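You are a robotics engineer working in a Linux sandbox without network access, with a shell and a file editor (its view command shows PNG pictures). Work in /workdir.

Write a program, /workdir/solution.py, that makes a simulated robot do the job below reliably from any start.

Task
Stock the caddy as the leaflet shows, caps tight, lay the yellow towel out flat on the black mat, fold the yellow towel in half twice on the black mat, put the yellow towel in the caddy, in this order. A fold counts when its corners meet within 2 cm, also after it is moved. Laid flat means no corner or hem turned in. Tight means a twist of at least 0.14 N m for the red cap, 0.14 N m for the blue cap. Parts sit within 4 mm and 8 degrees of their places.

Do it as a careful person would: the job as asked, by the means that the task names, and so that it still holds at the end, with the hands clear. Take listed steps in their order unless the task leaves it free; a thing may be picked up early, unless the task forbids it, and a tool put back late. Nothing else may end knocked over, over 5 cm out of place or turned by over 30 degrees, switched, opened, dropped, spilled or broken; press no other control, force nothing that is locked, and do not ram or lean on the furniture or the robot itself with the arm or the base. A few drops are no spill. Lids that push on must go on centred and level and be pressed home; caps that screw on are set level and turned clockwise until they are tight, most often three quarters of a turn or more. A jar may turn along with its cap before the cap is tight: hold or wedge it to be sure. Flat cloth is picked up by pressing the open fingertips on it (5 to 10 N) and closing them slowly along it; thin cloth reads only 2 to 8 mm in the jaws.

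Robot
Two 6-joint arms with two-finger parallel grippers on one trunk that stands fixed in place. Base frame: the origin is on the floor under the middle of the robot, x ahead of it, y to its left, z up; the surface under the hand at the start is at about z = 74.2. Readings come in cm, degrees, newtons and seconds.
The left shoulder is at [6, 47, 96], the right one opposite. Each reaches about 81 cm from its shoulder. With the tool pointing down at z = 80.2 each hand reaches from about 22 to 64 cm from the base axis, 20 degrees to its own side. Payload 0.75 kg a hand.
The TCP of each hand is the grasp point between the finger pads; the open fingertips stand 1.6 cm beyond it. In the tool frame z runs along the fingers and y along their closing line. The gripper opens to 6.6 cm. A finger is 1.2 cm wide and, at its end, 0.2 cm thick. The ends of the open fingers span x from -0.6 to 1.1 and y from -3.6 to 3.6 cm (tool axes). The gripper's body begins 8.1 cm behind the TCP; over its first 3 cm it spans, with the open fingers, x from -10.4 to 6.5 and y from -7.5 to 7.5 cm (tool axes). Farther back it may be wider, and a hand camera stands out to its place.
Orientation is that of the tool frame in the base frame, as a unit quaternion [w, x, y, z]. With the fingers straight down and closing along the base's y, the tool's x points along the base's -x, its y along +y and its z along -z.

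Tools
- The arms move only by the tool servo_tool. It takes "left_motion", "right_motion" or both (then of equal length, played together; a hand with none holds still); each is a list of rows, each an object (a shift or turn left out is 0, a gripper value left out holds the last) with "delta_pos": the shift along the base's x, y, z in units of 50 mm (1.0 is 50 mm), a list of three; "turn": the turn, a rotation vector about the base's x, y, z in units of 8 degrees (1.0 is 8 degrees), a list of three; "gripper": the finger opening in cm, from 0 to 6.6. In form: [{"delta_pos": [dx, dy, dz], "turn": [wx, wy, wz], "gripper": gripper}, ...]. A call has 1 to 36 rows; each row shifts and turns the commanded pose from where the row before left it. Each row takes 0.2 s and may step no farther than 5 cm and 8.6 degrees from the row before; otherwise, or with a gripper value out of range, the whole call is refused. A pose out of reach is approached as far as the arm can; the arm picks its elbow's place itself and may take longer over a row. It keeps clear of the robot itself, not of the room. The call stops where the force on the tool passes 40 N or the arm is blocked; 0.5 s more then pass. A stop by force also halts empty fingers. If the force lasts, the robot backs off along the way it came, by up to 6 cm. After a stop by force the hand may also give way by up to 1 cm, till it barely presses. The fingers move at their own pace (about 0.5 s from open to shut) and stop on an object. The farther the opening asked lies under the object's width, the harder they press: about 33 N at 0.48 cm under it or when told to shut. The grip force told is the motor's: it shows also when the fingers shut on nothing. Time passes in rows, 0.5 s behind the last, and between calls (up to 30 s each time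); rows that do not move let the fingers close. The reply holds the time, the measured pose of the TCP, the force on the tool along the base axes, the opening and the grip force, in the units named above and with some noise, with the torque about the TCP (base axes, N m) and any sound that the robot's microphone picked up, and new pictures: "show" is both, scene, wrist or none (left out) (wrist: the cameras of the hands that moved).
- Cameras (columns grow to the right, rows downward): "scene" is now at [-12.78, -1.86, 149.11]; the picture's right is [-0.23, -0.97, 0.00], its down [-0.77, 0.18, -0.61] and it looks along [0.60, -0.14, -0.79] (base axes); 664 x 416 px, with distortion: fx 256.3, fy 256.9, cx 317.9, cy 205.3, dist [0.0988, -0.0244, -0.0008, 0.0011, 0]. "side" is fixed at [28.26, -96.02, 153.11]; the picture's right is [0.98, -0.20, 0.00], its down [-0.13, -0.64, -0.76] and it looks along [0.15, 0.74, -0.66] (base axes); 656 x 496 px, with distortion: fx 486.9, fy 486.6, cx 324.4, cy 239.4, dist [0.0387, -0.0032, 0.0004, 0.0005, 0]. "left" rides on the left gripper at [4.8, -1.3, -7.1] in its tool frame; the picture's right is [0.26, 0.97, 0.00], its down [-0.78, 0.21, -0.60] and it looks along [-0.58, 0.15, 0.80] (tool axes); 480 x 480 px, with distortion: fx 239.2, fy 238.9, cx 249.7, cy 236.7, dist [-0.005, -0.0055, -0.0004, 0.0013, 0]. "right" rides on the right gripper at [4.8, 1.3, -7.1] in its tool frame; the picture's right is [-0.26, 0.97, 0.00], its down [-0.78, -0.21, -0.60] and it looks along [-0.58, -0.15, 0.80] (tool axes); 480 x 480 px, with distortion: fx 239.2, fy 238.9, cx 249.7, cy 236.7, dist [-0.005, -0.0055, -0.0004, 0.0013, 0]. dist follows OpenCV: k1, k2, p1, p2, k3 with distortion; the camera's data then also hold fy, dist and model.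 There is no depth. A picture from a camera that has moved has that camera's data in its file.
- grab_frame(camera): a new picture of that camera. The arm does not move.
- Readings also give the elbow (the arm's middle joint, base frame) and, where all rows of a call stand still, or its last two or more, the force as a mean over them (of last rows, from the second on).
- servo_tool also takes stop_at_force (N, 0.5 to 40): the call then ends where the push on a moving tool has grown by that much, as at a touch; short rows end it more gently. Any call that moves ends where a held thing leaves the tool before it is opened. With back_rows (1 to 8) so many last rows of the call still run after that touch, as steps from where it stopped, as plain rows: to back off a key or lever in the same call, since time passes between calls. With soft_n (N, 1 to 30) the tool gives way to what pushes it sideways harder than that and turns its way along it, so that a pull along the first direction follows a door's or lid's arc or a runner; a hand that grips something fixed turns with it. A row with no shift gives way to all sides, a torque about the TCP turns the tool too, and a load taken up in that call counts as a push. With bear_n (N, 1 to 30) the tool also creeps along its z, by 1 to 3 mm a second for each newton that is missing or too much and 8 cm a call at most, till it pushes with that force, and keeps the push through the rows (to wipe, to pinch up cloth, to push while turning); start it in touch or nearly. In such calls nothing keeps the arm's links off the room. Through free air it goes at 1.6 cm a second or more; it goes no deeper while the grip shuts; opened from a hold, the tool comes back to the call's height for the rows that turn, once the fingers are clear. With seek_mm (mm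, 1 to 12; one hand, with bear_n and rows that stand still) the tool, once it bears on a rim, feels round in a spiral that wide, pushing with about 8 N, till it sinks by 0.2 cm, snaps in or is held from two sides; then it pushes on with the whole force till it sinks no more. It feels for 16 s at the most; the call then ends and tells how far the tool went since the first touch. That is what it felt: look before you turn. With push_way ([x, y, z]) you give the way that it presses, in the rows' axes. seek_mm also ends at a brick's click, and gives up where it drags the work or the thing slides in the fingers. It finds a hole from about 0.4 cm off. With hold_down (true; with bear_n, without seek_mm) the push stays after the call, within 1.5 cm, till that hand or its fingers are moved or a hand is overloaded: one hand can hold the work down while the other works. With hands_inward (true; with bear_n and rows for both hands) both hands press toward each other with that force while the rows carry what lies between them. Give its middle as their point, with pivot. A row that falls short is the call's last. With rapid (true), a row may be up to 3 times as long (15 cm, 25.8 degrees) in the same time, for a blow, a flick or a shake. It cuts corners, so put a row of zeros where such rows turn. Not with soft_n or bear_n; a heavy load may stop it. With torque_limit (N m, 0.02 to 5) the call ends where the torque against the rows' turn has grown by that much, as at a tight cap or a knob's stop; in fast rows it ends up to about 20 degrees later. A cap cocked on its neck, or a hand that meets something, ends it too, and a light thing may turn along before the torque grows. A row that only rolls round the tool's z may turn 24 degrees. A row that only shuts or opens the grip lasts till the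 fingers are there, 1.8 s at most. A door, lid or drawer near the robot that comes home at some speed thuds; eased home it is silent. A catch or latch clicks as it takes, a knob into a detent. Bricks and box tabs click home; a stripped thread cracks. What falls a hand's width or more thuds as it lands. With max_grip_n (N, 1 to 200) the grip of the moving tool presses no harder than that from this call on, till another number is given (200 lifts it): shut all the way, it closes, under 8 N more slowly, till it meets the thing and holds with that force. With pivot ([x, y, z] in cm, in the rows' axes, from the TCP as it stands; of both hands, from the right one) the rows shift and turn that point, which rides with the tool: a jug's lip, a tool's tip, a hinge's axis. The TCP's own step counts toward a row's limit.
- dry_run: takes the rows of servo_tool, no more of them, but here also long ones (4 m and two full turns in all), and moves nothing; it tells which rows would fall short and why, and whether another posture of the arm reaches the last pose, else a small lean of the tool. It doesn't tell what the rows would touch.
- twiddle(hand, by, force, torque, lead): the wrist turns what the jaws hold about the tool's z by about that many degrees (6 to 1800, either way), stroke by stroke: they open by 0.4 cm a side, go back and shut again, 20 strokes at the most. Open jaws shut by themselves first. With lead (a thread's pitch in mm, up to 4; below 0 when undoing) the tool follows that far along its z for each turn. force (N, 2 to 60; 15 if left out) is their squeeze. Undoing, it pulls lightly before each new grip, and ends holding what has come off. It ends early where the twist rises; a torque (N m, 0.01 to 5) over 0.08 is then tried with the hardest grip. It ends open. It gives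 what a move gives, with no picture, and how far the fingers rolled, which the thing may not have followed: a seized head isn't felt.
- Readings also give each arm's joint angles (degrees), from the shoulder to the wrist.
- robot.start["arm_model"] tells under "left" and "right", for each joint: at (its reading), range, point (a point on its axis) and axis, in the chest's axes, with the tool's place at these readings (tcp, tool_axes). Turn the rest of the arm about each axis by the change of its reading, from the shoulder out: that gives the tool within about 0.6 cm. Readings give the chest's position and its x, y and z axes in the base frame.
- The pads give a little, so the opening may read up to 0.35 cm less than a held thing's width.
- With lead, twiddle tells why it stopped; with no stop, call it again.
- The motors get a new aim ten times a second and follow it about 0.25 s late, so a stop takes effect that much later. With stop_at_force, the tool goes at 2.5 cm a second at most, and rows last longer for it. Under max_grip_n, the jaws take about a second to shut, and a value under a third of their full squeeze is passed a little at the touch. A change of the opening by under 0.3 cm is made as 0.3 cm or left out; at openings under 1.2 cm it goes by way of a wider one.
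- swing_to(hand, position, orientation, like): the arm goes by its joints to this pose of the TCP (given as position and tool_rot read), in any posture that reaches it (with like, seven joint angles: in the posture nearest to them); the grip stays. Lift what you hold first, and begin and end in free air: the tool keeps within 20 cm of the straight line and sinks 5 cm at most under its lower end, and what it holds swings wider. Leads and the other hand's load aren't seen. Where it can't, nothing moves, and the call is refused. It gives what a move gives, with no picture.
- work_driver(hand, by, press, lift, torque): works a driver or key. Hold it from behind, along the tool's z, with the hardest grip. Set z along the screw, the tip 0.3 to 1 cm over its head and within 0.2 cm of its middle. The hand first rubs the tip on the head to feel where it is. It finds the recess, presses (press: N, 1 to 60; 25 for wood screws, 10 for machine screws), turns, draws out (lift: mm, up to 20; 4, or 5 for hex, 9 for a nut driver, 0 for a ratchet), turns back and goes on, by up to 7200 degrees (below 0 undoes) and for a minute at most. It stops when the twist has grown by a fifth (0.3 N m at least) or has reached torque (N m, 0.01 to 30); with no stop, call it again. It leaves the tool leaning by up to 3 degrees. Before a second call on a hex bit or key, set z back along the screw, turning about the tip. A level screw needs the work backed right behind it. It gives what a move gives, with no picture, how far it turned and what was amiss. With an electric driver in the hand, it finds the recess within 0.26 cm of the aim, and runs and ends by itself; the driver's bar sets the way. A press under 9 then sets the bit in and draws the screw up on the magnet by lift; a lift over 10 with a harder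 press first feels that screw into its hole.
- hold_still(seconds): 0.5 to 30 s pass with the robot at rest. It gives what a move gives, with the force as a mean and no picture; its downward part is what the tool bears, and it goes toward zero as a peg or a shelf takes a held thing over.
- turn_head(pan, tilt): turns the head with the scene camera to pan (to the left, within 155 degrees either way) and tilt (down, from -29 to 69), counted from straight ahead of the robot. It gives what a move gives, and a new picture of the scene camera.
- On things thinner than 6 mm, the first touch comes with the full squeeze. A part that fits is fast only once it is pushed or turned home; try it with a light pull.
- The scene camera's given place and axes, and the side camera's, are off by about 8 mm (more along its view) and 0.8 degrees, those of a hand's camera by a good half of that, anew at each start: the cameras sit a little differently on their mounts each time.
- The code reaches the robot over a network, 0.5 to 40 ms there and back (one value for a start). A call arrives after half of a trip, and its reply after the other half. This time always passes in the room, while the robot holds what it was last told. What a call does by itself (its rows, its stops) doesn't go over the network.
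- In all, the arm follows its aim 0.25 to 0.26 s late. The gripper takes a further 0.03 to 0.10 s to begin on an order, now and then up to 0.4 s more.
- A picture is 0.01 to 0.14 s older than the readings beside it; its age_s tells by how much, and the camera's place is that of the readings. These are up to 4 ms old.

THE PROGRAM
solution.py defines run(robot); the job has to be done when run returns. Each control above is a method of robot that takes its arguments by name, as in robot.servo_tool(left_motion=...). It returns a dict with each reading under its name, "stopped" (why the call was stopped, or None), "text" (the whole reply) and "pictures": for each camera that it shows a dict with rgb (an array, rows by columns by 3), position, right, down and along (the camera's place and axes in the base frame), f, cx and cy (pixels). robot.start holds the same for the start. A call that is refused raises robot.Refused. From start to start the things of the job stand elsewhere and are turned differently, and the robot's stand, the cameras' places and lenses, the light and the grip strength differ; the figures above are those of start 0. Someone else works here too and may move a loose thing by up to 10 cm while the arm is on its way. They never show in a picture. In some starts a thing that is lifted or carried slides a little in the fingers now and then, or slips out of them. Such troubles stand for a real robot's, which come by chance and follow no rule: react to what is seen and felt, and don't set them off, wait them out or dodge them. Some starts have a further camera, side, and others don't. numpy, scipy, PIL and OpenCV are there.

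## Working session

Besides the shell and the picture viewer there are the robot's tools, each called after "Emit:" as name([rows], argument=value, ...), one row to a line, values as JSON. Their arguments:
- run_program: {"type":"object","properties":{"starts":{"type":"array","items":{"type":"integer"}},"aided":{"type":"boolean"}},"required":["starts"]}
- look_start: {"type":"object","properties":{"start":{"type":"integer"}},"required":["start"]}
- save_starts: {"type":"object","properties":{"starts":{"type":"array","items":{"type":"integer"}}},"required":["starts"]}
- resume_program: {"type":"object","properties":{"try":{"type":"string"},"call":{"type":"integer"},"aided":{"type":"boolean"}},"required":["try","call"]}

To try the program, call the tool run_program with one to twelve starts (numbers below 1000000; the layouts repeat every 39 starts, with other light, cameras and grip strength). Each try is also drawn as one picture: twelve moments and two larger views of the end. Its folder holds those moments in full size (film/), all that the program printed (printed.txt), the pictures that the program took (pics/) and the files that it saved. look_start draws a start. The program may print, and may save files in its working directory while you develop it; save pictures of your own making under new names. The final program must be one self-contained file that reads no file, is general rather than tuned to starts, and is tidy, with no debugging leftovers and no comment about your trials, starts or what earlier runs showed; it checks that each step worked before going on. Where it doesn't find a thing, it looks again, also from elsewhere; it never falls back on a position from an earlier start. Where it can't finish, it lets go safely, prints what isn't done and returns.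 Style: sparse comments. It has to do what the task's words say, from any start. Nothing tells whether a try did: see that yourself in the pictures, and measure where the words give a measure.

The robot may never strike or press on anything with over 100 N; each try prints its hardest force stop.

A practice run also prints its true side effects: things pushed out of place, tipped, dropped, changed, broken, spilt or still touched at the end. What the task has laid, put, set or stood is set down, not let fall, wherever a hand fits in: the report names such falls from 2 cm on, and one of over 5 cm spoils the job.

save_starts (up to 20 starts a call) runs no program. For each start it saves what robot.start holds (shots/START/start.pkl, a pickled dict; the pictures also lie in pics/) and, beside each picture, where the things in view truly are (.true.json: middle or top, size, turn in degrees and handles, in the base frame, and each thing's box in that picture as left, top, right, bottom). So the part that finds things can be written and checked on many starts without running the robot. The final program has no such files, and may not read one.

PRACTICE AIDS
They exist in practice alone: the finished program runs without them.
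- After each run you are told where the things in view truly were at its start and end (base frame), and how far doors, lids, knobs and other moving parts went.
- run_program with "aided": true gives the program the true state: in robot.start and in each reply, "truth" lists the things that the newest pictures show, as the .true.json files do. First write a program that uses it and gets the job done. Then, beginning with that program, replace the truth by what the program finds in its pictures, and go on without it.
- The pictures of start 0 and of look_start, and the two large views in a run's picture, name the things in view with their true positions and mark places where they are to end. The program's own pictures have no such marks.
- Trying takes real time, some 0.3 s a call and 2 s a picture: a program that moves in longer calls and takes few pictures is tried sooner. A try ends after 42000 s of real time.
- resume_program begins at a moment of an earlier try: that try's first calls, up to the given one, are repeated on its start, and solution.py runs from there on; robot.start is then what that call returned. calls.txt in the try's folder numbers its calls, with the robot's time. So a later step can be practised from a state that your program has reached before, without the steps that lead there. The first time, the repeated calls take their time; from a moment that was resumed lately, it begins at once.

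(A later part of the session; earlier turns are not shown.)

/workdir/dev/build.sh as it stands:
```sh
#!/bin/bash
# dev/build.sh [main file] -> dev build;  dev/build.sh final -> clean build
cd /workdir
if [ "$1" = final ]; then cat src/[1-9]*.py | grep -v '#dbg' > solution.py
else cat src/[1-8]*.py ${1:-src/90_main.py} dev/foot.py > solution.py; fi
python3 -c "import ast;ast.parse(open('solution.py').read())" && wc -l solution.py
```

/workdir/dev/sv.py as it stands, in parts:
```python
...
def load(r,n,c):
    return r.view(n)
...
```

```bash
cd /workdir; cat src/10_base.py src/30_rig.py
```

```text
"""Stocks the caddy, then lays out, folds and stows the towel. Centimetres, degrees, newtons."""
import math
from collections import namedtuple
from contextlib import suppress
from itertools import product

import cv2
import numpy as np
from scipy.ndimage import map_coordinates
from scipy.optimize import least_squares
from scipy.spatial.transform import Rotation

TABLE, MAT_TOP, CADDY_TOP, CADDY_FLOOR = 74.0, 74.2, 77.65, 74.4
MAT_SIZE = (42.0, 44.0)
RING_INNER, RING_OUTER, RING_SPACING, RINGS_TO_BAY = 2.514, 3.175, 11.58, 14.47
BOTTLE_RADIUS, NECK_RADIUS, MOUTH_RADIUS = 2.4, 1.7, 1.45
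BOTTLE_HEIGHT, SHOULDER_HEIGHT, LABEL_HEIGHT = 8.6, 6.3, 5.85
CAP_RADIUS, CAP_HEIGHT = 2.1, 1.6
COLOURS = ("red", "blue")

UPPER_ARM, FOREARM, HAND, UPPER_ARM_BEND = 30.58, 30.0, 19.97, 11.25
FULL_REACH, WIDE_OPEN = 79.0, 6.6
JOINT_SLACK = np.array([0.15, 0.9, 0.6, 0.0, 0.3, 0.1])
UP = np.array([0.0, 0.0, 1.0])
DOWN = [0, 0, -1]
TIP = np.array([0.3, 0.0, 1.6])
# One finger's outline as its camera sees it: tool frame, y counted from the pad.
FINGER = np.array([[1.264, 1.41, -1.0], [0.827, 0.016, 1.6], [-0.211, 0.0, 1.6], [-1.109, 0.24, -1.0]])
# The gripper's body and rail (tool frame), and the edge (x, z) of the robot's platform that they must stay clear of.
BODY = np.array([[x, y, z] for x, z in ((-10.4, -8.1), (6.5, -8.1), (0, -5.1)) for y in (-7.5, 7.5)])
PLATFORM = (19.0, 82.0)


class Failure(Exception):
    """A step did not work."""


# ---------------------------------------------------------------- geometry

def vec(*values):
    return np.array(values, float)


def norm(v):
    return float(np.linalg.norm(v))


def unit(v):
    return np.asarray(v, float) / max(norm(v), 1e-9)


def at_height(point, z):
    return vec(point[0], point[1], z)


def span(a, b):
    return math.hypot(a[0] - b[0], a[1] - b[1])


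def heading(angle):
    return vec(math.cos(math.radians(angle)), math.sin(math.radians(angle)), 0)


def bearing(v):
    return math.degrees(math.atan2(v[1], v[0]))


def wrap(angle, period=360.0):
    return (angle + period / 2) % period - period / 2


def rot(x, y, z):
    return Rotation.from_rotvec([x, y, z], degrees=True).as_matrix()


def rotvec(matrix):
    return Rotation.from_matrix(matrix).as_rotvec(degrees=True)


def ramp(value, low, high):
    return np.clip((value - low) / (high - low), 0, 1)


def tool(yaw, lean=0.0):
    """Fingers down, their tips swung out by `lean` toward `yaw`; they close across that way."""
    return rot(0, 0, yaw) @ rot(0, -lean, 0) @ np.diag([-1.0, 1.0, -1.0])


def circle(radius, z=0.0, count=48):
    a = np.linspace(0, 2 * np.pi, count, endpoint=False)
    return np.column_stack([radius * np.cos(a), radius * np.sin(a), np.full(count, z)])


def line(a, b, count, margin=0.04):
    return np.asarray(a, float) + np.subtract(b, a) * np.linspace(margin, 1 - margin, count)[:, None]


class Pose(namedtuple("Pose", "p R")):
    def at(self, local):
        return self.p + np.asarray(local) @ self.R.T

    def local(self, point):
        return (np.asarray(point) - self.p) @ self.R

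    def carry(self, other):
        return Pose(self.at(other.p), self.R @ other.R)

    def relative(self, other):
        return Pose(self.local(other.p), self.R.T @ other.R)

    def shifted(self, shift):
        return Pose(self.p + shift, self.R)

    def raised(self, rise):
        return self.shifted(rise * UP)

    def nudged(self, change):
        return Pose(self.p + change[:3], rot(*change[3:]) @ self.R)

    def to(self, other):
        return np.r_[other.p - self.p, rotvec(other.R @ self.R.T)]


def placing(local, point, R):
    """The pose with axes R that brings its own point `local` to `point`."""
    return Pose(point - R @ local, R)


def upright(point, yaw=0.0):
    return Pose(np.asarray(point, float), rot(0, 0, yaw))


# ---------------------------------------------------------------- the robot

def camera_pose(picture):
    axes = np.column_stack([picture["right"], picture["down"], picture["along"]])
    return Pose(vec(*picture["position"]), Rotation.from_matrix(axes).as_matrix())


class Arm:
    """`read` and `aim` are poses as the motors count them; all others are true poses."""

    def __init__(self, name, side):
        self.name, self.side, self.shoulder = name, side, vec(6, 47 * side, 96)
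        self.offsets, self.drift = np.zeros(6), np.zeros(6)
        self.mount = self.cast = self.read = self.aim = self.width = None
        self.parked = Pose(vec(22, 54 * side, 106), tool(15 * side))

    def joints(self, pose):
        wrist = pose.p - HAND * pose.R[:, 2] - self.shoulder
        d = min(norm(wrist), UPPER_ARM + FOREARM - 1e-6)
        inner = math.degrees(math.acos((UPPER_ARM ** 2 + d * d - FOREARM ** 2) / (2 * UPPER_ARM * d)))
        bend = math.degrees(math.acos((d * d - UPPER_ARM ** 2 - FOREARM ** 2) / (2 * UPPER_ARM * FOREARM)))
        upper = math.degrees(math.atan2(math.hypot(*wrist[:2]), wrist[2])) - inner
        hand = (rot(0, 0, bearing(wrist)) @ rot(0, upper + bend, 0)).T @ pose.R
        roll, pitch = bearing(hand[:, 2]), math.degrees(math.acos(np.clip(hand[2, 2], -1, 1)))
        if abs(roll) > 90:
            roll, pitch = wrap(roll + 180), -pitch
        twist = bearing(((rot(0, 0, roll) @ rot(0, pitch, 0)).T @ hand)[:, 0])
        return vec(bearing(wrist), upper - UPPER_ARM_BEND, bend + UPPER_ARM_BEND, roll, pitch, twist)

    def forward(self, q):
        upper, fore = (rot(0, 0, q[0]) @ rot(0, angle, 0) for angle in (q[1] + UPPER_ARM_BEND, q[1] + q[2]))
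        R = fore @ rot(0, 0, q[3]) @ rot(0, q[4], 0) @ rot(0, 0, q[5])
        return Pose(self.shoulder + UPPER_ARM * upper[:, 2] + FOREARM * fore[:, 2] + HAND * R[:, 2], R)

    @property
    def pose(self):
        return self.forward(self.joints(self.read) + self.offsets)

    def reaches(self, pose):
        q, clear = self.joints(pose), not (pose.at(BODY)[:, [0, 2]] < PLATFORM).all(1).any()
        return clear and -95 < q[1] < 66 and 32 < q[2] < 165 and 12 < q[4] < 120 and abs(q[5]) < 165

    def outward(self, point):
        return bearing(point - self.shoulder)

    def facing(self, point, lean=0.0, turn=0.0, local=0 * TIP, slant=0 * UP):
        """The pose with `local` at `point` and the lean nearest to `lean` that is in reach."""
        way = self.outward(point)
        for share, angle in product((1, 0.6, 0), lean + np.array(sorted(range(-16, 96, 2), key=abs))):
            tilt = share * slant + angle * heading(way)
            pose = placing(local, point, rot(*np.cross(tilt, UP)) @ tool(way + turn))
            if self.reaches(pose):
                return pose
        raise Failure(f"the {self.name} hand can't reach that far")

    def standing(self, point, yaw, best=6, into=0.0, dip=0.0):
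        """The pose with both fingertips at `point` that faces as nearly `yaw` as the reach allows, and its cost.

        It is tilted by `dip`, so that the finger toward the bearing `into` stands higher than the other."""
        options = [(abs(wrap(turn, 180)) + 0.8 * abs(lean - best) + 20 * (abs(turn) > 90), turn, lean)
                   for turn in range(-180, 180, 10) for lean in range(-30, 37, 3)
                   if abs(wrap(yaw + turn - self.outward(point))) < 150]
        for cost, turn, lean in sorted(options):
            pose = placing(TIP, point, rot(*dip * heading(into - 90)) @ tool(yaw + turn, lean))
            if self.reaches(pose) and self.reaches(pose.raised(7)):
                return pose, cost
        return None, math.inf


class Rig:
    def __init__(self, robot):
        self.robot = robot
        self.arms = self.left, self.right = Arm("left", 1), Arm("right", -1)
        self.scene_error, self.scene_cast = np.zeros(6), None
        self.note(robot.start)
        for arm in self.arms:
            arm.aim = arm.read

    def note(self, reply):
        for arm in self.arms:
            w, x, y, z = reply[arm.name + "_tool_rot"]
            arm.read = Pose(vec(*reply[arm.name + "_position"]), Rotation.from_quat([x, y, z, w]).as_matrix())
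            arm.width = reply[arm.name + "_grip_width"]
        return reply

    def play(self, rows, **options):
        count = len(next(iter(rows.values())))
        for first in range(0, count, 36):
            motions = {arm.name + "_motion": rows[arm][first:first + 36] for arm in rows}
            reply = self.note(self.robot.servo_tool(**motions, **options))
            LOG[-1]["aim"] = {arm.name: tuple(arm.aim) for arm in self.arms}  #dbg
            if reply["stopped"]:
                break
        for arm in rows:
            if reply["stopped"] or f"{arm.name} hand out of reach" in reply["text"]:
                note("RESYNC", arm.name, reply["stopped"] or [s for s in reply["text"].split("\n") if "out of reach" in s])  #dbg
                arm.aim = arm.read
            elif "bear_n" in options:
                arm.aim = Pose(at_height(arm.aim.p, arm.read.p[2]), arm.aim.R)
        return reply

    def command(self, paths, step=4.5, grip=None, **options):
        """Takes the arms, in step with each other, through poses as the motors count them."""
        rows = {arm: [] for arm in paths}
        for goals in zip(*paths.values()):
            legs = [(goal.p - arm.aim.p, rotvec(goal.R @ arm.aim.R.T)) for arm, goal in zip(paths, goals)]
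            sweep = 24.0 if options.get("rapid") else 8.4
            count = max(max(1, math.ceil(norm(shift) / step), math.ceil(norm(turn) / sweep)) for shift, turn in legs)
            for arm, goal, (shift, turn) in zip(paths, goals, legs):
                row = {"delta_pos": (shift / count / 5).tolist(), "turn": (turn / count / 8).tolist()}
                if grip is not None:
                    row["gripper"] = grip
                rows[arm] += [row] * count
                way = arm.joints(goal) - arm.joints(arm.aim)
                arm.aim, arm.drift = goal, np.clip(arm.drift + way / (JOINT_SLACK + 0.01), -1, 1)
        reply = self.play(rows, **options)
        if reply["stopped"] and not {"bear_n", "torque_limit", "stop_at_force"} & set(options):
            raise Failure(reply["stopped"])
        return reply

    def move(self, paths, **options):
        return self.command({arm: [arm.forward(arm.joints(pose) - arm.offsets) for pose in path]
                             for arm, path in paths.items()}, **options)

    def steer(self, goals, **options):
        """Moves each joint by what is left of its way, and by its slack where it turns round."""
        aims = {}
        for arm, goal in goals.items():
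            way = arm.joints(goal) - arm.offsets - arm.joints(arm.read)
            slack = JOINT_SLACK * (np.sign(way) - arm.drift) * 0.6 * (abs(way) > 0.15)
            aims[arm] = [arm.forward(arm.joints(arm.aim) + way + slack)]
        return self.command(aims, **options)

    def descend(self, goals, *rises):
        for rise in rises:
            if rise == rises[-1] or any(arm.pose.p[2] > goal.p[2] + rise + 0.2 for arm, goal in goals.items()):
                self.steer({arm: goal.raised(rise) for arm, goal in goals.items()}, step=2.0)

    def settle(self, goals, tolerance, tries=3):
        for _ in range(tries):
            if max(norm(goal.p - arm.pose.p) for arm, goal in goals.items()) > tolerance:
                self.steer(goals)

    def travel(self, goals, height, **options):
        """Up, across at no less than `height`, and down."""
        paths = {}
        for arm, goal in goals.items():
            start, end = (pose.raised(max(height - pose.p[2], 0)) for pose in (arm.pose, goal))
            start, end = (pose if arm.reaches(pose) else arm.facing(pose.p) for pose in (start, end))
            middle = Pose((start.p + end.p) / 2, arm.forward((arm.joints(start) + arm.joints(end)) / 2).R)
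            paths[arm] = [start, middle, end, goal, goal]
        self.move(paths, **options)
        for arm in goals:
            arm.aim = arm.aim.nudged(0.5 * arm.aim.to(arm.read))

    def jaws(self, arms, *widths, **options):
        return self.play({arm: [{"gripper": float(width)} for width in widths] for arm in arms}, **options)

    def press(self, arms, force, rows, **options):
        return self.play({arm: [{"delta_pos": [0, 0, 0]}] * rows for arm in arms}, bear_n=force, push_way=DOWN, **options)

    def park(self, *arms, **options):
        goals = {arm: arm.parked for arm in arms if norm(arm.pose.p - arm.parked.p) > 4}
        if goals:
            self.travel(goals, 96, **options)

    def picture(self, camera):
        return self.robot.grab_frame(camera=camera)["pictures"][camera]

    def look(self, arm, hide_fingers=True):
        view = View(self.picture(arm.name), arm.pose.carry(arm.mount), arm.cast)
        if hide_fingers:
            view.hide_fingers(arm.pose, arm.width)
        return view

    def overview(self):
        picture = self.picture("scene")
        return View(picture, camera_pose(picture).nudged(self.scene_error), self.scene_cast)

    def search(self, find, name):
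        """Looks over the worktop from the head, then from the hands, till find(view) gives something."""
        self.park(*self.arms)
        found = find(self.overview())
        for arm, y in ((self.left, 30), (self.left, 8), (self.right, -18), (self.right, -48)):
            if found is None:
                self.travel({arm: arm.facing(vec(40, y, 106))}, 96)
                found = find(self.look(arm))
                self.park(arm)
        if found is None:
            raise Failure(f"the {name} is not in sight")
        return found

    def calibrate(self):
        """Finds the mat, and from its edges how far the joints and the cameras are off."""
        self.move({arm: [arm.pose.raised(8), arm.parked] for arm in self.arms}, grip=WIDE_OPEN)
        for pan, tilt in ((-25, 40), (15, 40), (-6, 48))[::-1]:
            picture = self.note(self.robot.turn_head(pan=pan, tilt=tilt))["pictures"]["scene"]
            self.scene_cast = colour_cast(picture["rgb"])
            scene = View(picture, camera_pose(picture), self.scene_cast)
            mat = spot_mat(scene)
            if mat:
                break
        else:
            raise Failure("the black mat is not in sight")
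        shots = [shot for arm in self.arms for shot in self.shots_of_mat(arm, mat)]

        def model(x):
            placed = upright(mat.p + vec(x[0], x[1], 0), x[2])
            edges = mat_edges(scene, placed, scene.pose.nudged(x[3:9]))
            for arm, q, view in shots:
                offsets = x[9:15] if arm is self.left else x[15:21]
                edges += mat_edges(view, placed, arm.forward(q + offsets).carry(arm.mount))
            return edges

        spread = [2, 2, 1.5] + [0.9] * 6 + [0.7, 1, 1, 1.5, 1.5, 4] * 2
        x, quality = fit_edges(model, spread, (40, 30, 20, 12, 7, 4, 3))
        note("cal", x, quality, mat.p + vec(x[0], x[1], 0) - truth("black mat", "top"))  #dbg
        self.scene_error, self.left.offsets, self.right.offsets = x[3:9], x[9:15], x[15:21]
        return upright(mat.p + vec(x[0], x[1], 0), x[2])

    def shots_of_mat(self, arm, mat):
        taken = []
        for swing, turn, z in ((-8, 20, 101), (10, -20, 95), (0, 0, 90)):
            way = heading(arm.outward(mat.p) + swing * arm.side)
            point = at_height(arm.shoulder + way * min(span(mat.p, arm.shoulder) - 8, 50), z)
            self.travel({arm: arm.facing(point, -8, turn * arm.side)}, 96)
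            taken.append((arm.read, self.picture(arm.name)))
        self.park(arm)
        read, picture = taken[0]
        rgb = np.mean([shot["rgb"] for _, shot in taken], 0).astype(np.uint8)
        arm.cast = colour_cast(np.vstack([shot["rgb"] for _, shot in taken]))
        arm.mount = fit_mount(View({**picture, "rgb": rgb}, read.relative(camera_pose(picture)), arm.cast), arm.width)
        note("mount", arm.name, arm.mount.p)  #dbg
        shots = []
        for read, picture in taken:
            view = View(picture, read.carry(arm.mount), arm.cast)
            view.hide_fingers(read, arm.width)
            shots.append((arm, arm.joints(read), view))
        return shots
```

```bash
cd /workdir; cat dev/mock.py; dev/build.sh
```

```text
import sys
exec(open('/workdir/dev/lib.py').read())
from scipy.spatial.transform import Rotation as Ro
S0=shot(0)
def _hand():
    P=[[x,y,z] for x in np.linspace(-10.4,7,18) for y in np.linspace(-7.5,7.5,16) for z in(-8.1,-9.5,-11.1,-13) if x in(-10.4,7) or abs(y)==7.5 or z==-8.1]
    P+=[[5*np.cos(a),5*np.sin(a),z] for a in np.linspace(0,6.2,20) for z in np.arange(-24,-12,2.)]
    P+=[[x,y,z] for z in np.arange(-8,1.7,1.) for x in(-1,1) for y in(-3.5,0,3.5)]
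    return np.array(P)
HANDP=_hand()
from scipy.spatial import cKDTree
def gap(a,b):
    return 99 if norm(a.p-b.p)>35 else cKDTree(a.at(HANDP)).query(b.at(HANDP))[0].min()
class Mock:
    Refused=RuntimeError
    def __init__(self,mat,seed,S=32.,N=15):
        self.rng=rng=np.random.default_rng(seed); self.mat=mat; self.N=N; self.clock=0.; self.film=[]; self.gap=(99,)
        g=np.mgrid[0:N,0:N].reshape(2,-1).T*S/(N-1); self.uv=g; idx=np.arange(N*N).reshape(N,N)
        E=[(idx[:-1],idx[1:],1),(idx[:,:-1],idx[:,1:],1),(idx[:-1,:-1],idx[1:,1:],.7),(idx[1:,:-1],idx[:-1,1:],.7),(idx[:-2],idx[2:],.08),(idx[:,:-2],idx[:,2:],.08)]
        self.a=np.concatenate([e[0].ravel() for e in E]); self.b=np.concatenate([e[1].ravel() for e in E]); self.k=np.concatenate([np.full(e[0].size,e[2]) for e in E])
        self.l=np.linalg.norm(g[self.a]-g[self.b],axis=1)
        self.quads=np.stack([idx[:-1,:-1],idx[1:,:-1],idx[1:,1:],idx[:-1,1:]],-1).reshape(-1,4); self.cs=[idx[0,0],idx[-1,0],idx[-1,-1],idx[0,-1]]
        u,v=(g[:,0]+g[:,1]-S)/2**.5,(g[:,0]-g[:,1])/2**.5
        self.x=np.column_stack([56+v*.3+np.sin(u/3+rng.random()*6),25+u*.6,77+2*np.sin(v*.9)+rng.random(N*N)*.3]); self.v=0*self.x
        self.arms={'left':Arm('left',1),'right':Arm('right',-1)}; self.pose={n:a.parked for n,a in self.arms.items()}; self.w={n:6.6 for n in self.arms}; self.att={n:None for n in self.arms}
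        self.mount={n:rawpose_rel(n) for n in self.arms}
        for _ in range(40): self.step()
        self.start=self.reply()
    def step(self,dt=.025):
        x0=self.x.copy(); self.v[:,2]-=981*dt*.6; self.v*=.9; x=self.x+self.v*dt; n=len(x); push=np.zeros(n)
        for it in range(14):
            d=x[self.b]-x[self.a]; L=np.linalg.norm(d,axis=1)+1e-9; c=d*((L-self.l)/L*self.k*.27)[:,None]
            for j in range(3): x[:,j]+=np.bincount(self.a,c[:,j],n)-np.bincount(self.b,c[:,j],n)
            for nme,at in self.att.items():
                if at is not None:
                    tip=self.pose[nme].at(TIP); r=x-tip; L=np.linalg.norm(r,axis=1)+1e-9; x=tip+r*np.minimum(1,at[1]/L)[:,None]
            pen=np.maximum(74.35-x[:,2],0); x[:,2]+=pen; t=x[:,:2]-x0[:,:2]; L=np.linalg.norm(t,axis=1)+1e-9; push+=pen*.8; use=np.minimum(L,push); push-=use; x[:,:2]-=t*(use/L)[:,None]
        self.v=(x-x0)/dt; self.x=x; self.clock+=dt
    def reply(self,pics={}):
        r={'stopped':None,'text':'','clock':self.clock,'pictures':pics,'truth':[{'name':'yellow towel','own_corners':self.x[self.cs].round(1).tolist(),'top_z':round(self.x[:,2].max(),1)}]}
        for n,p in self.pose.items():
            q=Ro.from_matrix(p.R).as_quat(); r[n+'_position']=p.p.tolist(); r[n+'_tool_rot']=[q[3],*q[:3]]; r[n+'_grip_width']=self.w[n] if self.att[n] is None else .25; r[n+'_finger_force']=0; r[n+'_ft_force']=r[n+'_torque']=[0,0,0]
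        if all(a is not None for a in self.att.values()) and self.pose['left'].p[2]>100:
            D=np.linalg.norm(self.uv[self.att['left'][0]].mean(0)-self.uv[self.att['right'][0]].mean(0)); d=self.pose['left'].at(TIP)-self.pose['right'].at(TIP); e=max(norm(d)-D,0)*.35*unit(d)
            r['left_position']=(self.pose['left'].p-e).tolist(); r['right_position']=(self.pose['right'].p+e).tolist()
        return r
    def servo_tool(self,left_motion=None,right_motion=None,**o):
        M={n:m for n,m in(('left',left_motion),('right',right_motion)) if m}
        assert len({len(m) for m in M.values()})==1 and len(next(iter(M.values())))<=36
        for k in range(len(next(iter(M.values())))):
            for s in range(8):
                for n,m in M.items():
                    d,t=np.array(m[k].get('delta_pos',[0,0,0]))*5,np.array(m[k].get('turn',[0,0,0]))*8; assert norm(d)<=5*(3 if o.get('rapid') else 1) and norm(t)<=8.6*(3 if o.get('rapid') else 1)
                    self.pose[n]=self.pose[n].nudged(np.r_[d,t]/8)
                if any(a is not None for a in self.att.values()) or abs(self.v).max()>3: self.step()
                else: self.clock+=.025
            for n,m in M.items():
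                q=self.arms[n].joints(self.pose[n])
                if not(-97<q[1]<72 and 20<q[2]<170 and abs(q[4])<124 and abs(q[5])<172) or norm(self.arms[n].forward(q).p-self.pose[n].p)>.1: print('!! limit',n,q,self.pose[n].p)
                w=m[k].get('gripper')
                if w is not None:
                    if w==0 and self.w[n]>0:
                        d=np.linalg.norm((self.x-self.pose[n].at(TIP))[:,:2],axis=1); near=np.where(d<max(1.6,d.min()+.01))[0]
                        if d.min()<2.2 and self.pose[n].at(TIP)[2]<76.5: self.att[n]=(near,np.maximum((np.linalg.norm(self.uv[:,None]-self.uv[near],axis=2)+d[near]*.5).min(1),.01))
                    if w>0: self.att[n]=None
                    self.w[n]=w
            g=gap(self.pose['left'],self.pose['right'])
            if g<self.gap[0]: self.gap=(g,self.pose['left'].p,self.pose['right'].p)
        for _ in range(20): self.step()
        return self.reply()
    def grab_frame(self,camera):
        p=dict(S0['pictures'][camera]); pose=SCENE if camera=='scene' else self.pose[camera].carry(self.mount[camera])
        v=View({**p,'rgb':p['rgb'][:2,:2]},pose,np.zeros(3)); im=np.zeros_like(p['rgb']); im[:]=(72,100,84)
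        def poly(pts,col):
            if (pose.local(pts)[:,2]>1).all(): cv2.fillConvexPoly(im,(np.clip(v.project(pts),-3000,3000)*16).astype(np.int32),col,cv2.LINE_AA,4)
        for i in range(6):
            for j in range(6): poly(self.mat.at((np.array([[0,0,0],[1,0,0],[1,1,0],[0,1,0]])+vec(i-3,j-3,0))/6*vec(42,44,0)),(60,60,60))
        for q in self.quads: poly(self.x[q],(200,170,70))
        if camera=='scene': self.film.append(im[80:400,120:520,::-1].copy())
        p.update(rgb=im,position=pose.p,right=pose.R[:,0],down=pose.R[:,1],along=pose.R[:,2]); return self.reply({camera:p})
def rawpose_rel(n):
    w,x,y,z=S0[n+'_tool_rot']; return Pose(vec(*S0[n+'_position']),Ro.from_quat([x,y,z,w]).as_matrix()).relative(rawpose(S0['pictures'][n]))
SCENE=rawpose(S0['pictures']['scene'])
def setup(mx,my,seed=0):
    mat=upright(vec(mx,my,MAT_TOP)); m=Mock(mat,seed); LOG.clear(); rig=Rig(_Tap(m)); rig.scene_cast=np.zeros(3)
    for a in rig.arms: a.mount,a.cast=m.mount[a.name],np.zeros(3)
    return m,rig,Folder(rig,mat)
if __name__=='__main__':
    mx,my=float(sys.argv[1]),float(sys.argv[2]); m,rig,f=setup(mx,my,int(sys.argv[3]))
    ECHO=False
    for kv in sys.argv[4:]: OPT[kv.split('=')[0]]=float(kv.split('=')[1])
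    class St:
        def bay(self): return upright(at_height(f.mat.p+vec(-6.5,-36.5,0),CADDY_FLOOR))
    exec(open('/workdir/src/90_main.py').read()); OPT['rounds']=int(OPT['rounds'])
    if OPT.get('lax'): f.folded=lambda sizes: f.state()[1:3]; f.left_behind=lambda arm: 0
    try: fold_and_stow(f,St())
    except Exception: print(traceback.format_exc()[-600:])
    print('\n'.join(n[:130] for n in NOTES if n.split()[1] in('FAIL','state','judged','end','@peeled','folded','stowed','RESYNC'))); print('clock',m.clock,'gap',m.gap)
    mont(m.film,'/workdir/v/mock.png',8,200)
1873 solution.py
```

```bash
cd /workdir; cp src/50_cloth.py dev/cloth_v15.py; (timeout 500 python3 dev/mock.py 44.5 -8 1 late=140 lax=1 again=0 2>&1 | tail -30) & (timeout 500 python3 dev/mock.py 49.5 -18 1 late=140 lax=1 again=0 order=-1 2>&1 | tail -30 > /tmp/m2.txt); wait; echo ------; cat /tmp/m2.txt
```

```text
1 state 537.56 -37.18 [20.59 21.98 24.96 21.92] 2.82 False 1.00 [45.00 25.00] [57.25 6.75] [70.75 27.75] [55.00 43.00]
1 judged False False 0 0
67 FAIL the towel doesn't open
75 state 476.62 -11.77 [38.21 5.71 39.78 7.65] 11.27 False 95.90 [51.25 -15.25] [56.25 -18.00] [62.75 21.25] [55.25 22.75]
75 judged False False 0 0
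170 state 1071.19 -0.58 [32.51 32.25 31.51 32.27] 0.72 False 216.00 [33.50 -16.00] [65.75 -16.00] [66.50 15.50] [34.25 16.50]
178 state 1071.19 -0.58 [32.51 32.25 31.51 32.27] 0.72 False 225.50 [33.50 -16.00] [65.75 -16.00] [66.50 15.50] [34.25 16.50]
178 judged True True 0.15 0.07
207 state 995.75 0.00 [30.75 32.75 31.00 32.75] 2.75 True 257.00 [26.25 -23.50] [59.00 -23.50] [59.00 7.50] [26.25 7.25]
215 state 995.75 0.00 [30.75 32.75 31.00 32.75] 2.75 True 267.30 [26.25 -23.50] [59.00 -23.50] [59.00 7.50] [26.25 7.25]
215 judged True False 0.10 0.21
281 state 526.94 0.52 [15.50 31.77 14.61 33.50] 1.57 True 339.40 [31.00 -17.75] [62.75 -16.50] [64.50 -2.00] [31.00 -2.25]
320 @peeled 0.00 [32.55 -15.82 74.40] open None top 81.3 own [[59.4,-14.0,74.4],[62.5,-16.6,74.4],[35.3,-14.8,81.3],[34.1,-14.0,78
372 state 294.06 8.13 [16.62 14.58 17.26 17.68] 0.92 True 444.40 [34.50 -16.75] [49.00 -15.25] [48.50 2.00] [31.00 -0.50]
385 @peeled 0.00 [47.62 -13.07 74.40] open None top 81.5 own [[46.2,-10.6,81.5],[43.2,-10.3,81.2],[48.8,-11.3,74.4],[43.8,-9.6,81.
clock 488.4999999998296 gap (np.float64(1.335265974717558), array([33.12, -5.12, 79.6 ]), array([ 32.77, -16.54,  78.85]))
------
Traceback (most recent call last):
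  File "/workdir/dev/mock.py", line 96, in <module>
    try: fold_and_stow(f,St())
         ~~~~~~~~~~~~~^^^^^^^^
  File "<string>", line 8, in fold_and_stow
  File "/workdir/src/50_cloth.py", line 577, in flatten
    raise Failure("the towel doesn't come to lie flat")
Failure: the towel doesn't come to lie flat

1 state 537.88 -37.18 [20.59 21.98 24.96 21.92] 2.82 False 1.00 [45.00 25.00] [57.25 6.75] [70.75 27.75] [55.00 43.00]
1 judged False False 0 0
95 state 518.31 42.92 [41.55 4.70 40.16 6.25] 17.74 False 118.60 [66.25 -14.25] [70.50 -12.25] [43.25 17.25] [37.25 15.50]
95 judged False False 0 0
191 state 1071.88 2.68 [32.87 31.58 31.29 32.76] 0.86 False 243.00 [38.75 -17.50] [70.25 -15.25] [68.75 16.00] [36.00 15.25]
199 state 1071.88 2.68 [32.87 31.58 31.29 32.76] 0.86 False 252.90 [38.75 -17.50] [70.25 -15.25] [68.75 16.00] [36.00 15.25]
199 judged True True 0.26 0.35
199 FAIL the towel doesn't come to lie flat
clock 253.60000000004052 gap (np.float64(4.635872844934672), array([46.86,  9.05, 91.02]), array([ 60.21, -13.59,  90.95]))
```

```bash
cd /workdir; sed -i "s/'folded','stowed','RESYNC'/'folded','@stowed','RESYNC','verify','errors'/" dev/mock.py; (timeout 550 python3 dev/mock.py 44.5 -23 1 late=220 lax=1 again=0 2>&1 | tail -12) & (timeout 550 python3 dev/mock.py 49.5 -18 1 late=220 lax=1 again=0 order=-1 2>&1 | tail -14 > /tmp/m2.txt); wait; echo ------; cat /tmp/m2.txt
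```

```text
105 state 1070.88 3.33 [32.35 31.81 32.33 32.06] 0.66 False 134.30 [36.00 -17.75] [67.75 -15.75] [65.50 16.50] [33.50 14.50]
105 judged True True 0.17 0.09
136 state 985.00 0.49 [30.50 32.00 31.50 32.76] 3.28 True 168.20 [26.50 -35.50] [58.50 -35.75] [58.75 -4.25] [26.00 -5.00]
136 judged False False 0 0
165 state 1039.25 -2.60 [31.75 30.10 31.62 32.62] 1.49 True 200.50 [26.75 -35.50] [56.75 -38.00] [59.50 -6.50] [27.00 -3.75]
173 state 1039.25 -2.60 [31.75 30.10 31.62 32.62] 1.49 True 211.60 [26.75 -35.50] [56.75 -38.00] [59.50 -6.50] [27.00 -3.75]
173 judged True False 0.23 0.06
202 state 959.69 -9.46 [32.77 26.02 32.22 32.60] 1.66 True 243.70 [27.75 -36.75] [53.50 -40.50] [59.00 -8.75] [26.75 -4.00]
210 state 959.69 -9.46 [32.77 26.02 32.22 32.60] 1.66 True 254.80 [27.75 -36.75] [53.50 -40.50] [59.00 -8.75] [26.75 -4.00]
210 judged True False 0.04 0.42
231 FAIL the towel is not where it was
clock 287.8000000000121 gap (np.float64(0.25294176679529223), array([31.7 ,  0.53, 93.65]), array([60.77,  4.35, 93.15]))
------
228 state 990.06 0.49 [31.00 32.25 31.50 32.50] 2.89 True 285.40 [30.00 -30.50] [62.25 -30.75] [62.25 0.75] [29.75 0.50]
236 state 990.06 0.49 [31.00 32.25 31.50 32.50] 2.89 True 296.50 [30.00 -30.50] [62.25 -30.75] [62.25 0.75] [29.75 0.50]
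236 judged True False 0.07 0.16
280 verify True the corners of the first fold don't meet 16 345.40
291 verify True the corners of the first fold don't meet 16 355.10
293 state 506.69 5.71 [14.50 33.88 14.30 32.87] 1.18 True 358.60 [34.25 -17.00] [68.00 -14.00] [66.75 0.25] [34.00 -2.50]
327 @peeled 0.00 [36.24 -15.44 74.40] open None top 81.6 own [[66.7,-13.1,74.4],[64.5,-13.7,74.4],[38.9,-14.2,81.6],[40.0,-11.9,81
377 errors 0.36 0.98
377 verify True the corners of the second fold don't meet 16 450.80
379 state 311.38 10.30 [17.36 14.18 17.15 15.42] 1.81 True 456.30 [35.75 -16.75] [49.75 -14.50] [47.50 2.50] [32.25 0.25]
392 @peeled 0.00 [49.59 -12.48 74.40] open None top 80.7 own [[47.9,-10.6,79.8],[47.3,-11.2,80.2],[44.4,-13.3,74.4],[47.6,-10.6,74
416 @stowed 359.12 [0.19 8.04 0.00] 23.00 0.39 open None top 78.1 own [[36.8,-62.1,75.6],[38.7,-62.3,74.4],[46.8,-35.5,74.4],[56.6
416 verify False the towel doesn't lie evenly folded in the caddy 16 502.20
clock 502.1999999998171 gap (np.float64(1.187424217999012), array([34.22, -0.03, 95.95]), array([62.38, -0.24, 95.6 ]))
```

```bash
cd /workdir; for d in runs/051_start*; do python3 - "$d" <<'E'
import pickle,sys
L=pickle.load(open(sys.argv[1]+'/log.pkl','rb'))
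N=open(sys.argv[1]+'/notes.txt').read().split('\n')
def ck(i): return max(e['reply'].get('clock',0) for e in L[max(0,i-5):i+1])
def rt(i): return (L[i]['real']-L[0]['real'])/60
idx=[int(n.split()[0]) for n in N if n and n.split()[0].isdigit() and n.split()[1] in('OPT','ends','@end')]
print(sys.argv[1],[(int(ck(i)),int(rt(i))) for i in idx+[len(L)-1]])
E
done
```

```text
runs/051_start1 [(742, 64), (919, 86)]
runs/051_start10 [(789, 72), (892, 88), (1074, 110)]
runs/051_start2 [(765, 68), (935, 91), (1128, 114)]
runs/051_start20 [(554, 46), (660, 56), (858, 87)]
runs/051_start21 [(703, 64), (813, 80), (979, 103)]
runs/051_start26 [(602, 50), (705, 61), (901, 91)]
runs/051_start27 [(555, 47), (659, 58), (821, 81)]
runs/051_start29 [(796, 73), (895, 87), (1057, 108)]
runs/051_start33 [(869, 89)]
runs/051_start4 [(573, 48), (683, 60), (851, 86)]
runs/051_start5 [(592, 49), (704, 61), (883, 88)]
runs/051_start9 [(563, 47), (675, 58), (682, 59)]
```

```bash
cd /workdir; dev/build.sh
```

```text
1873 solution.py
```

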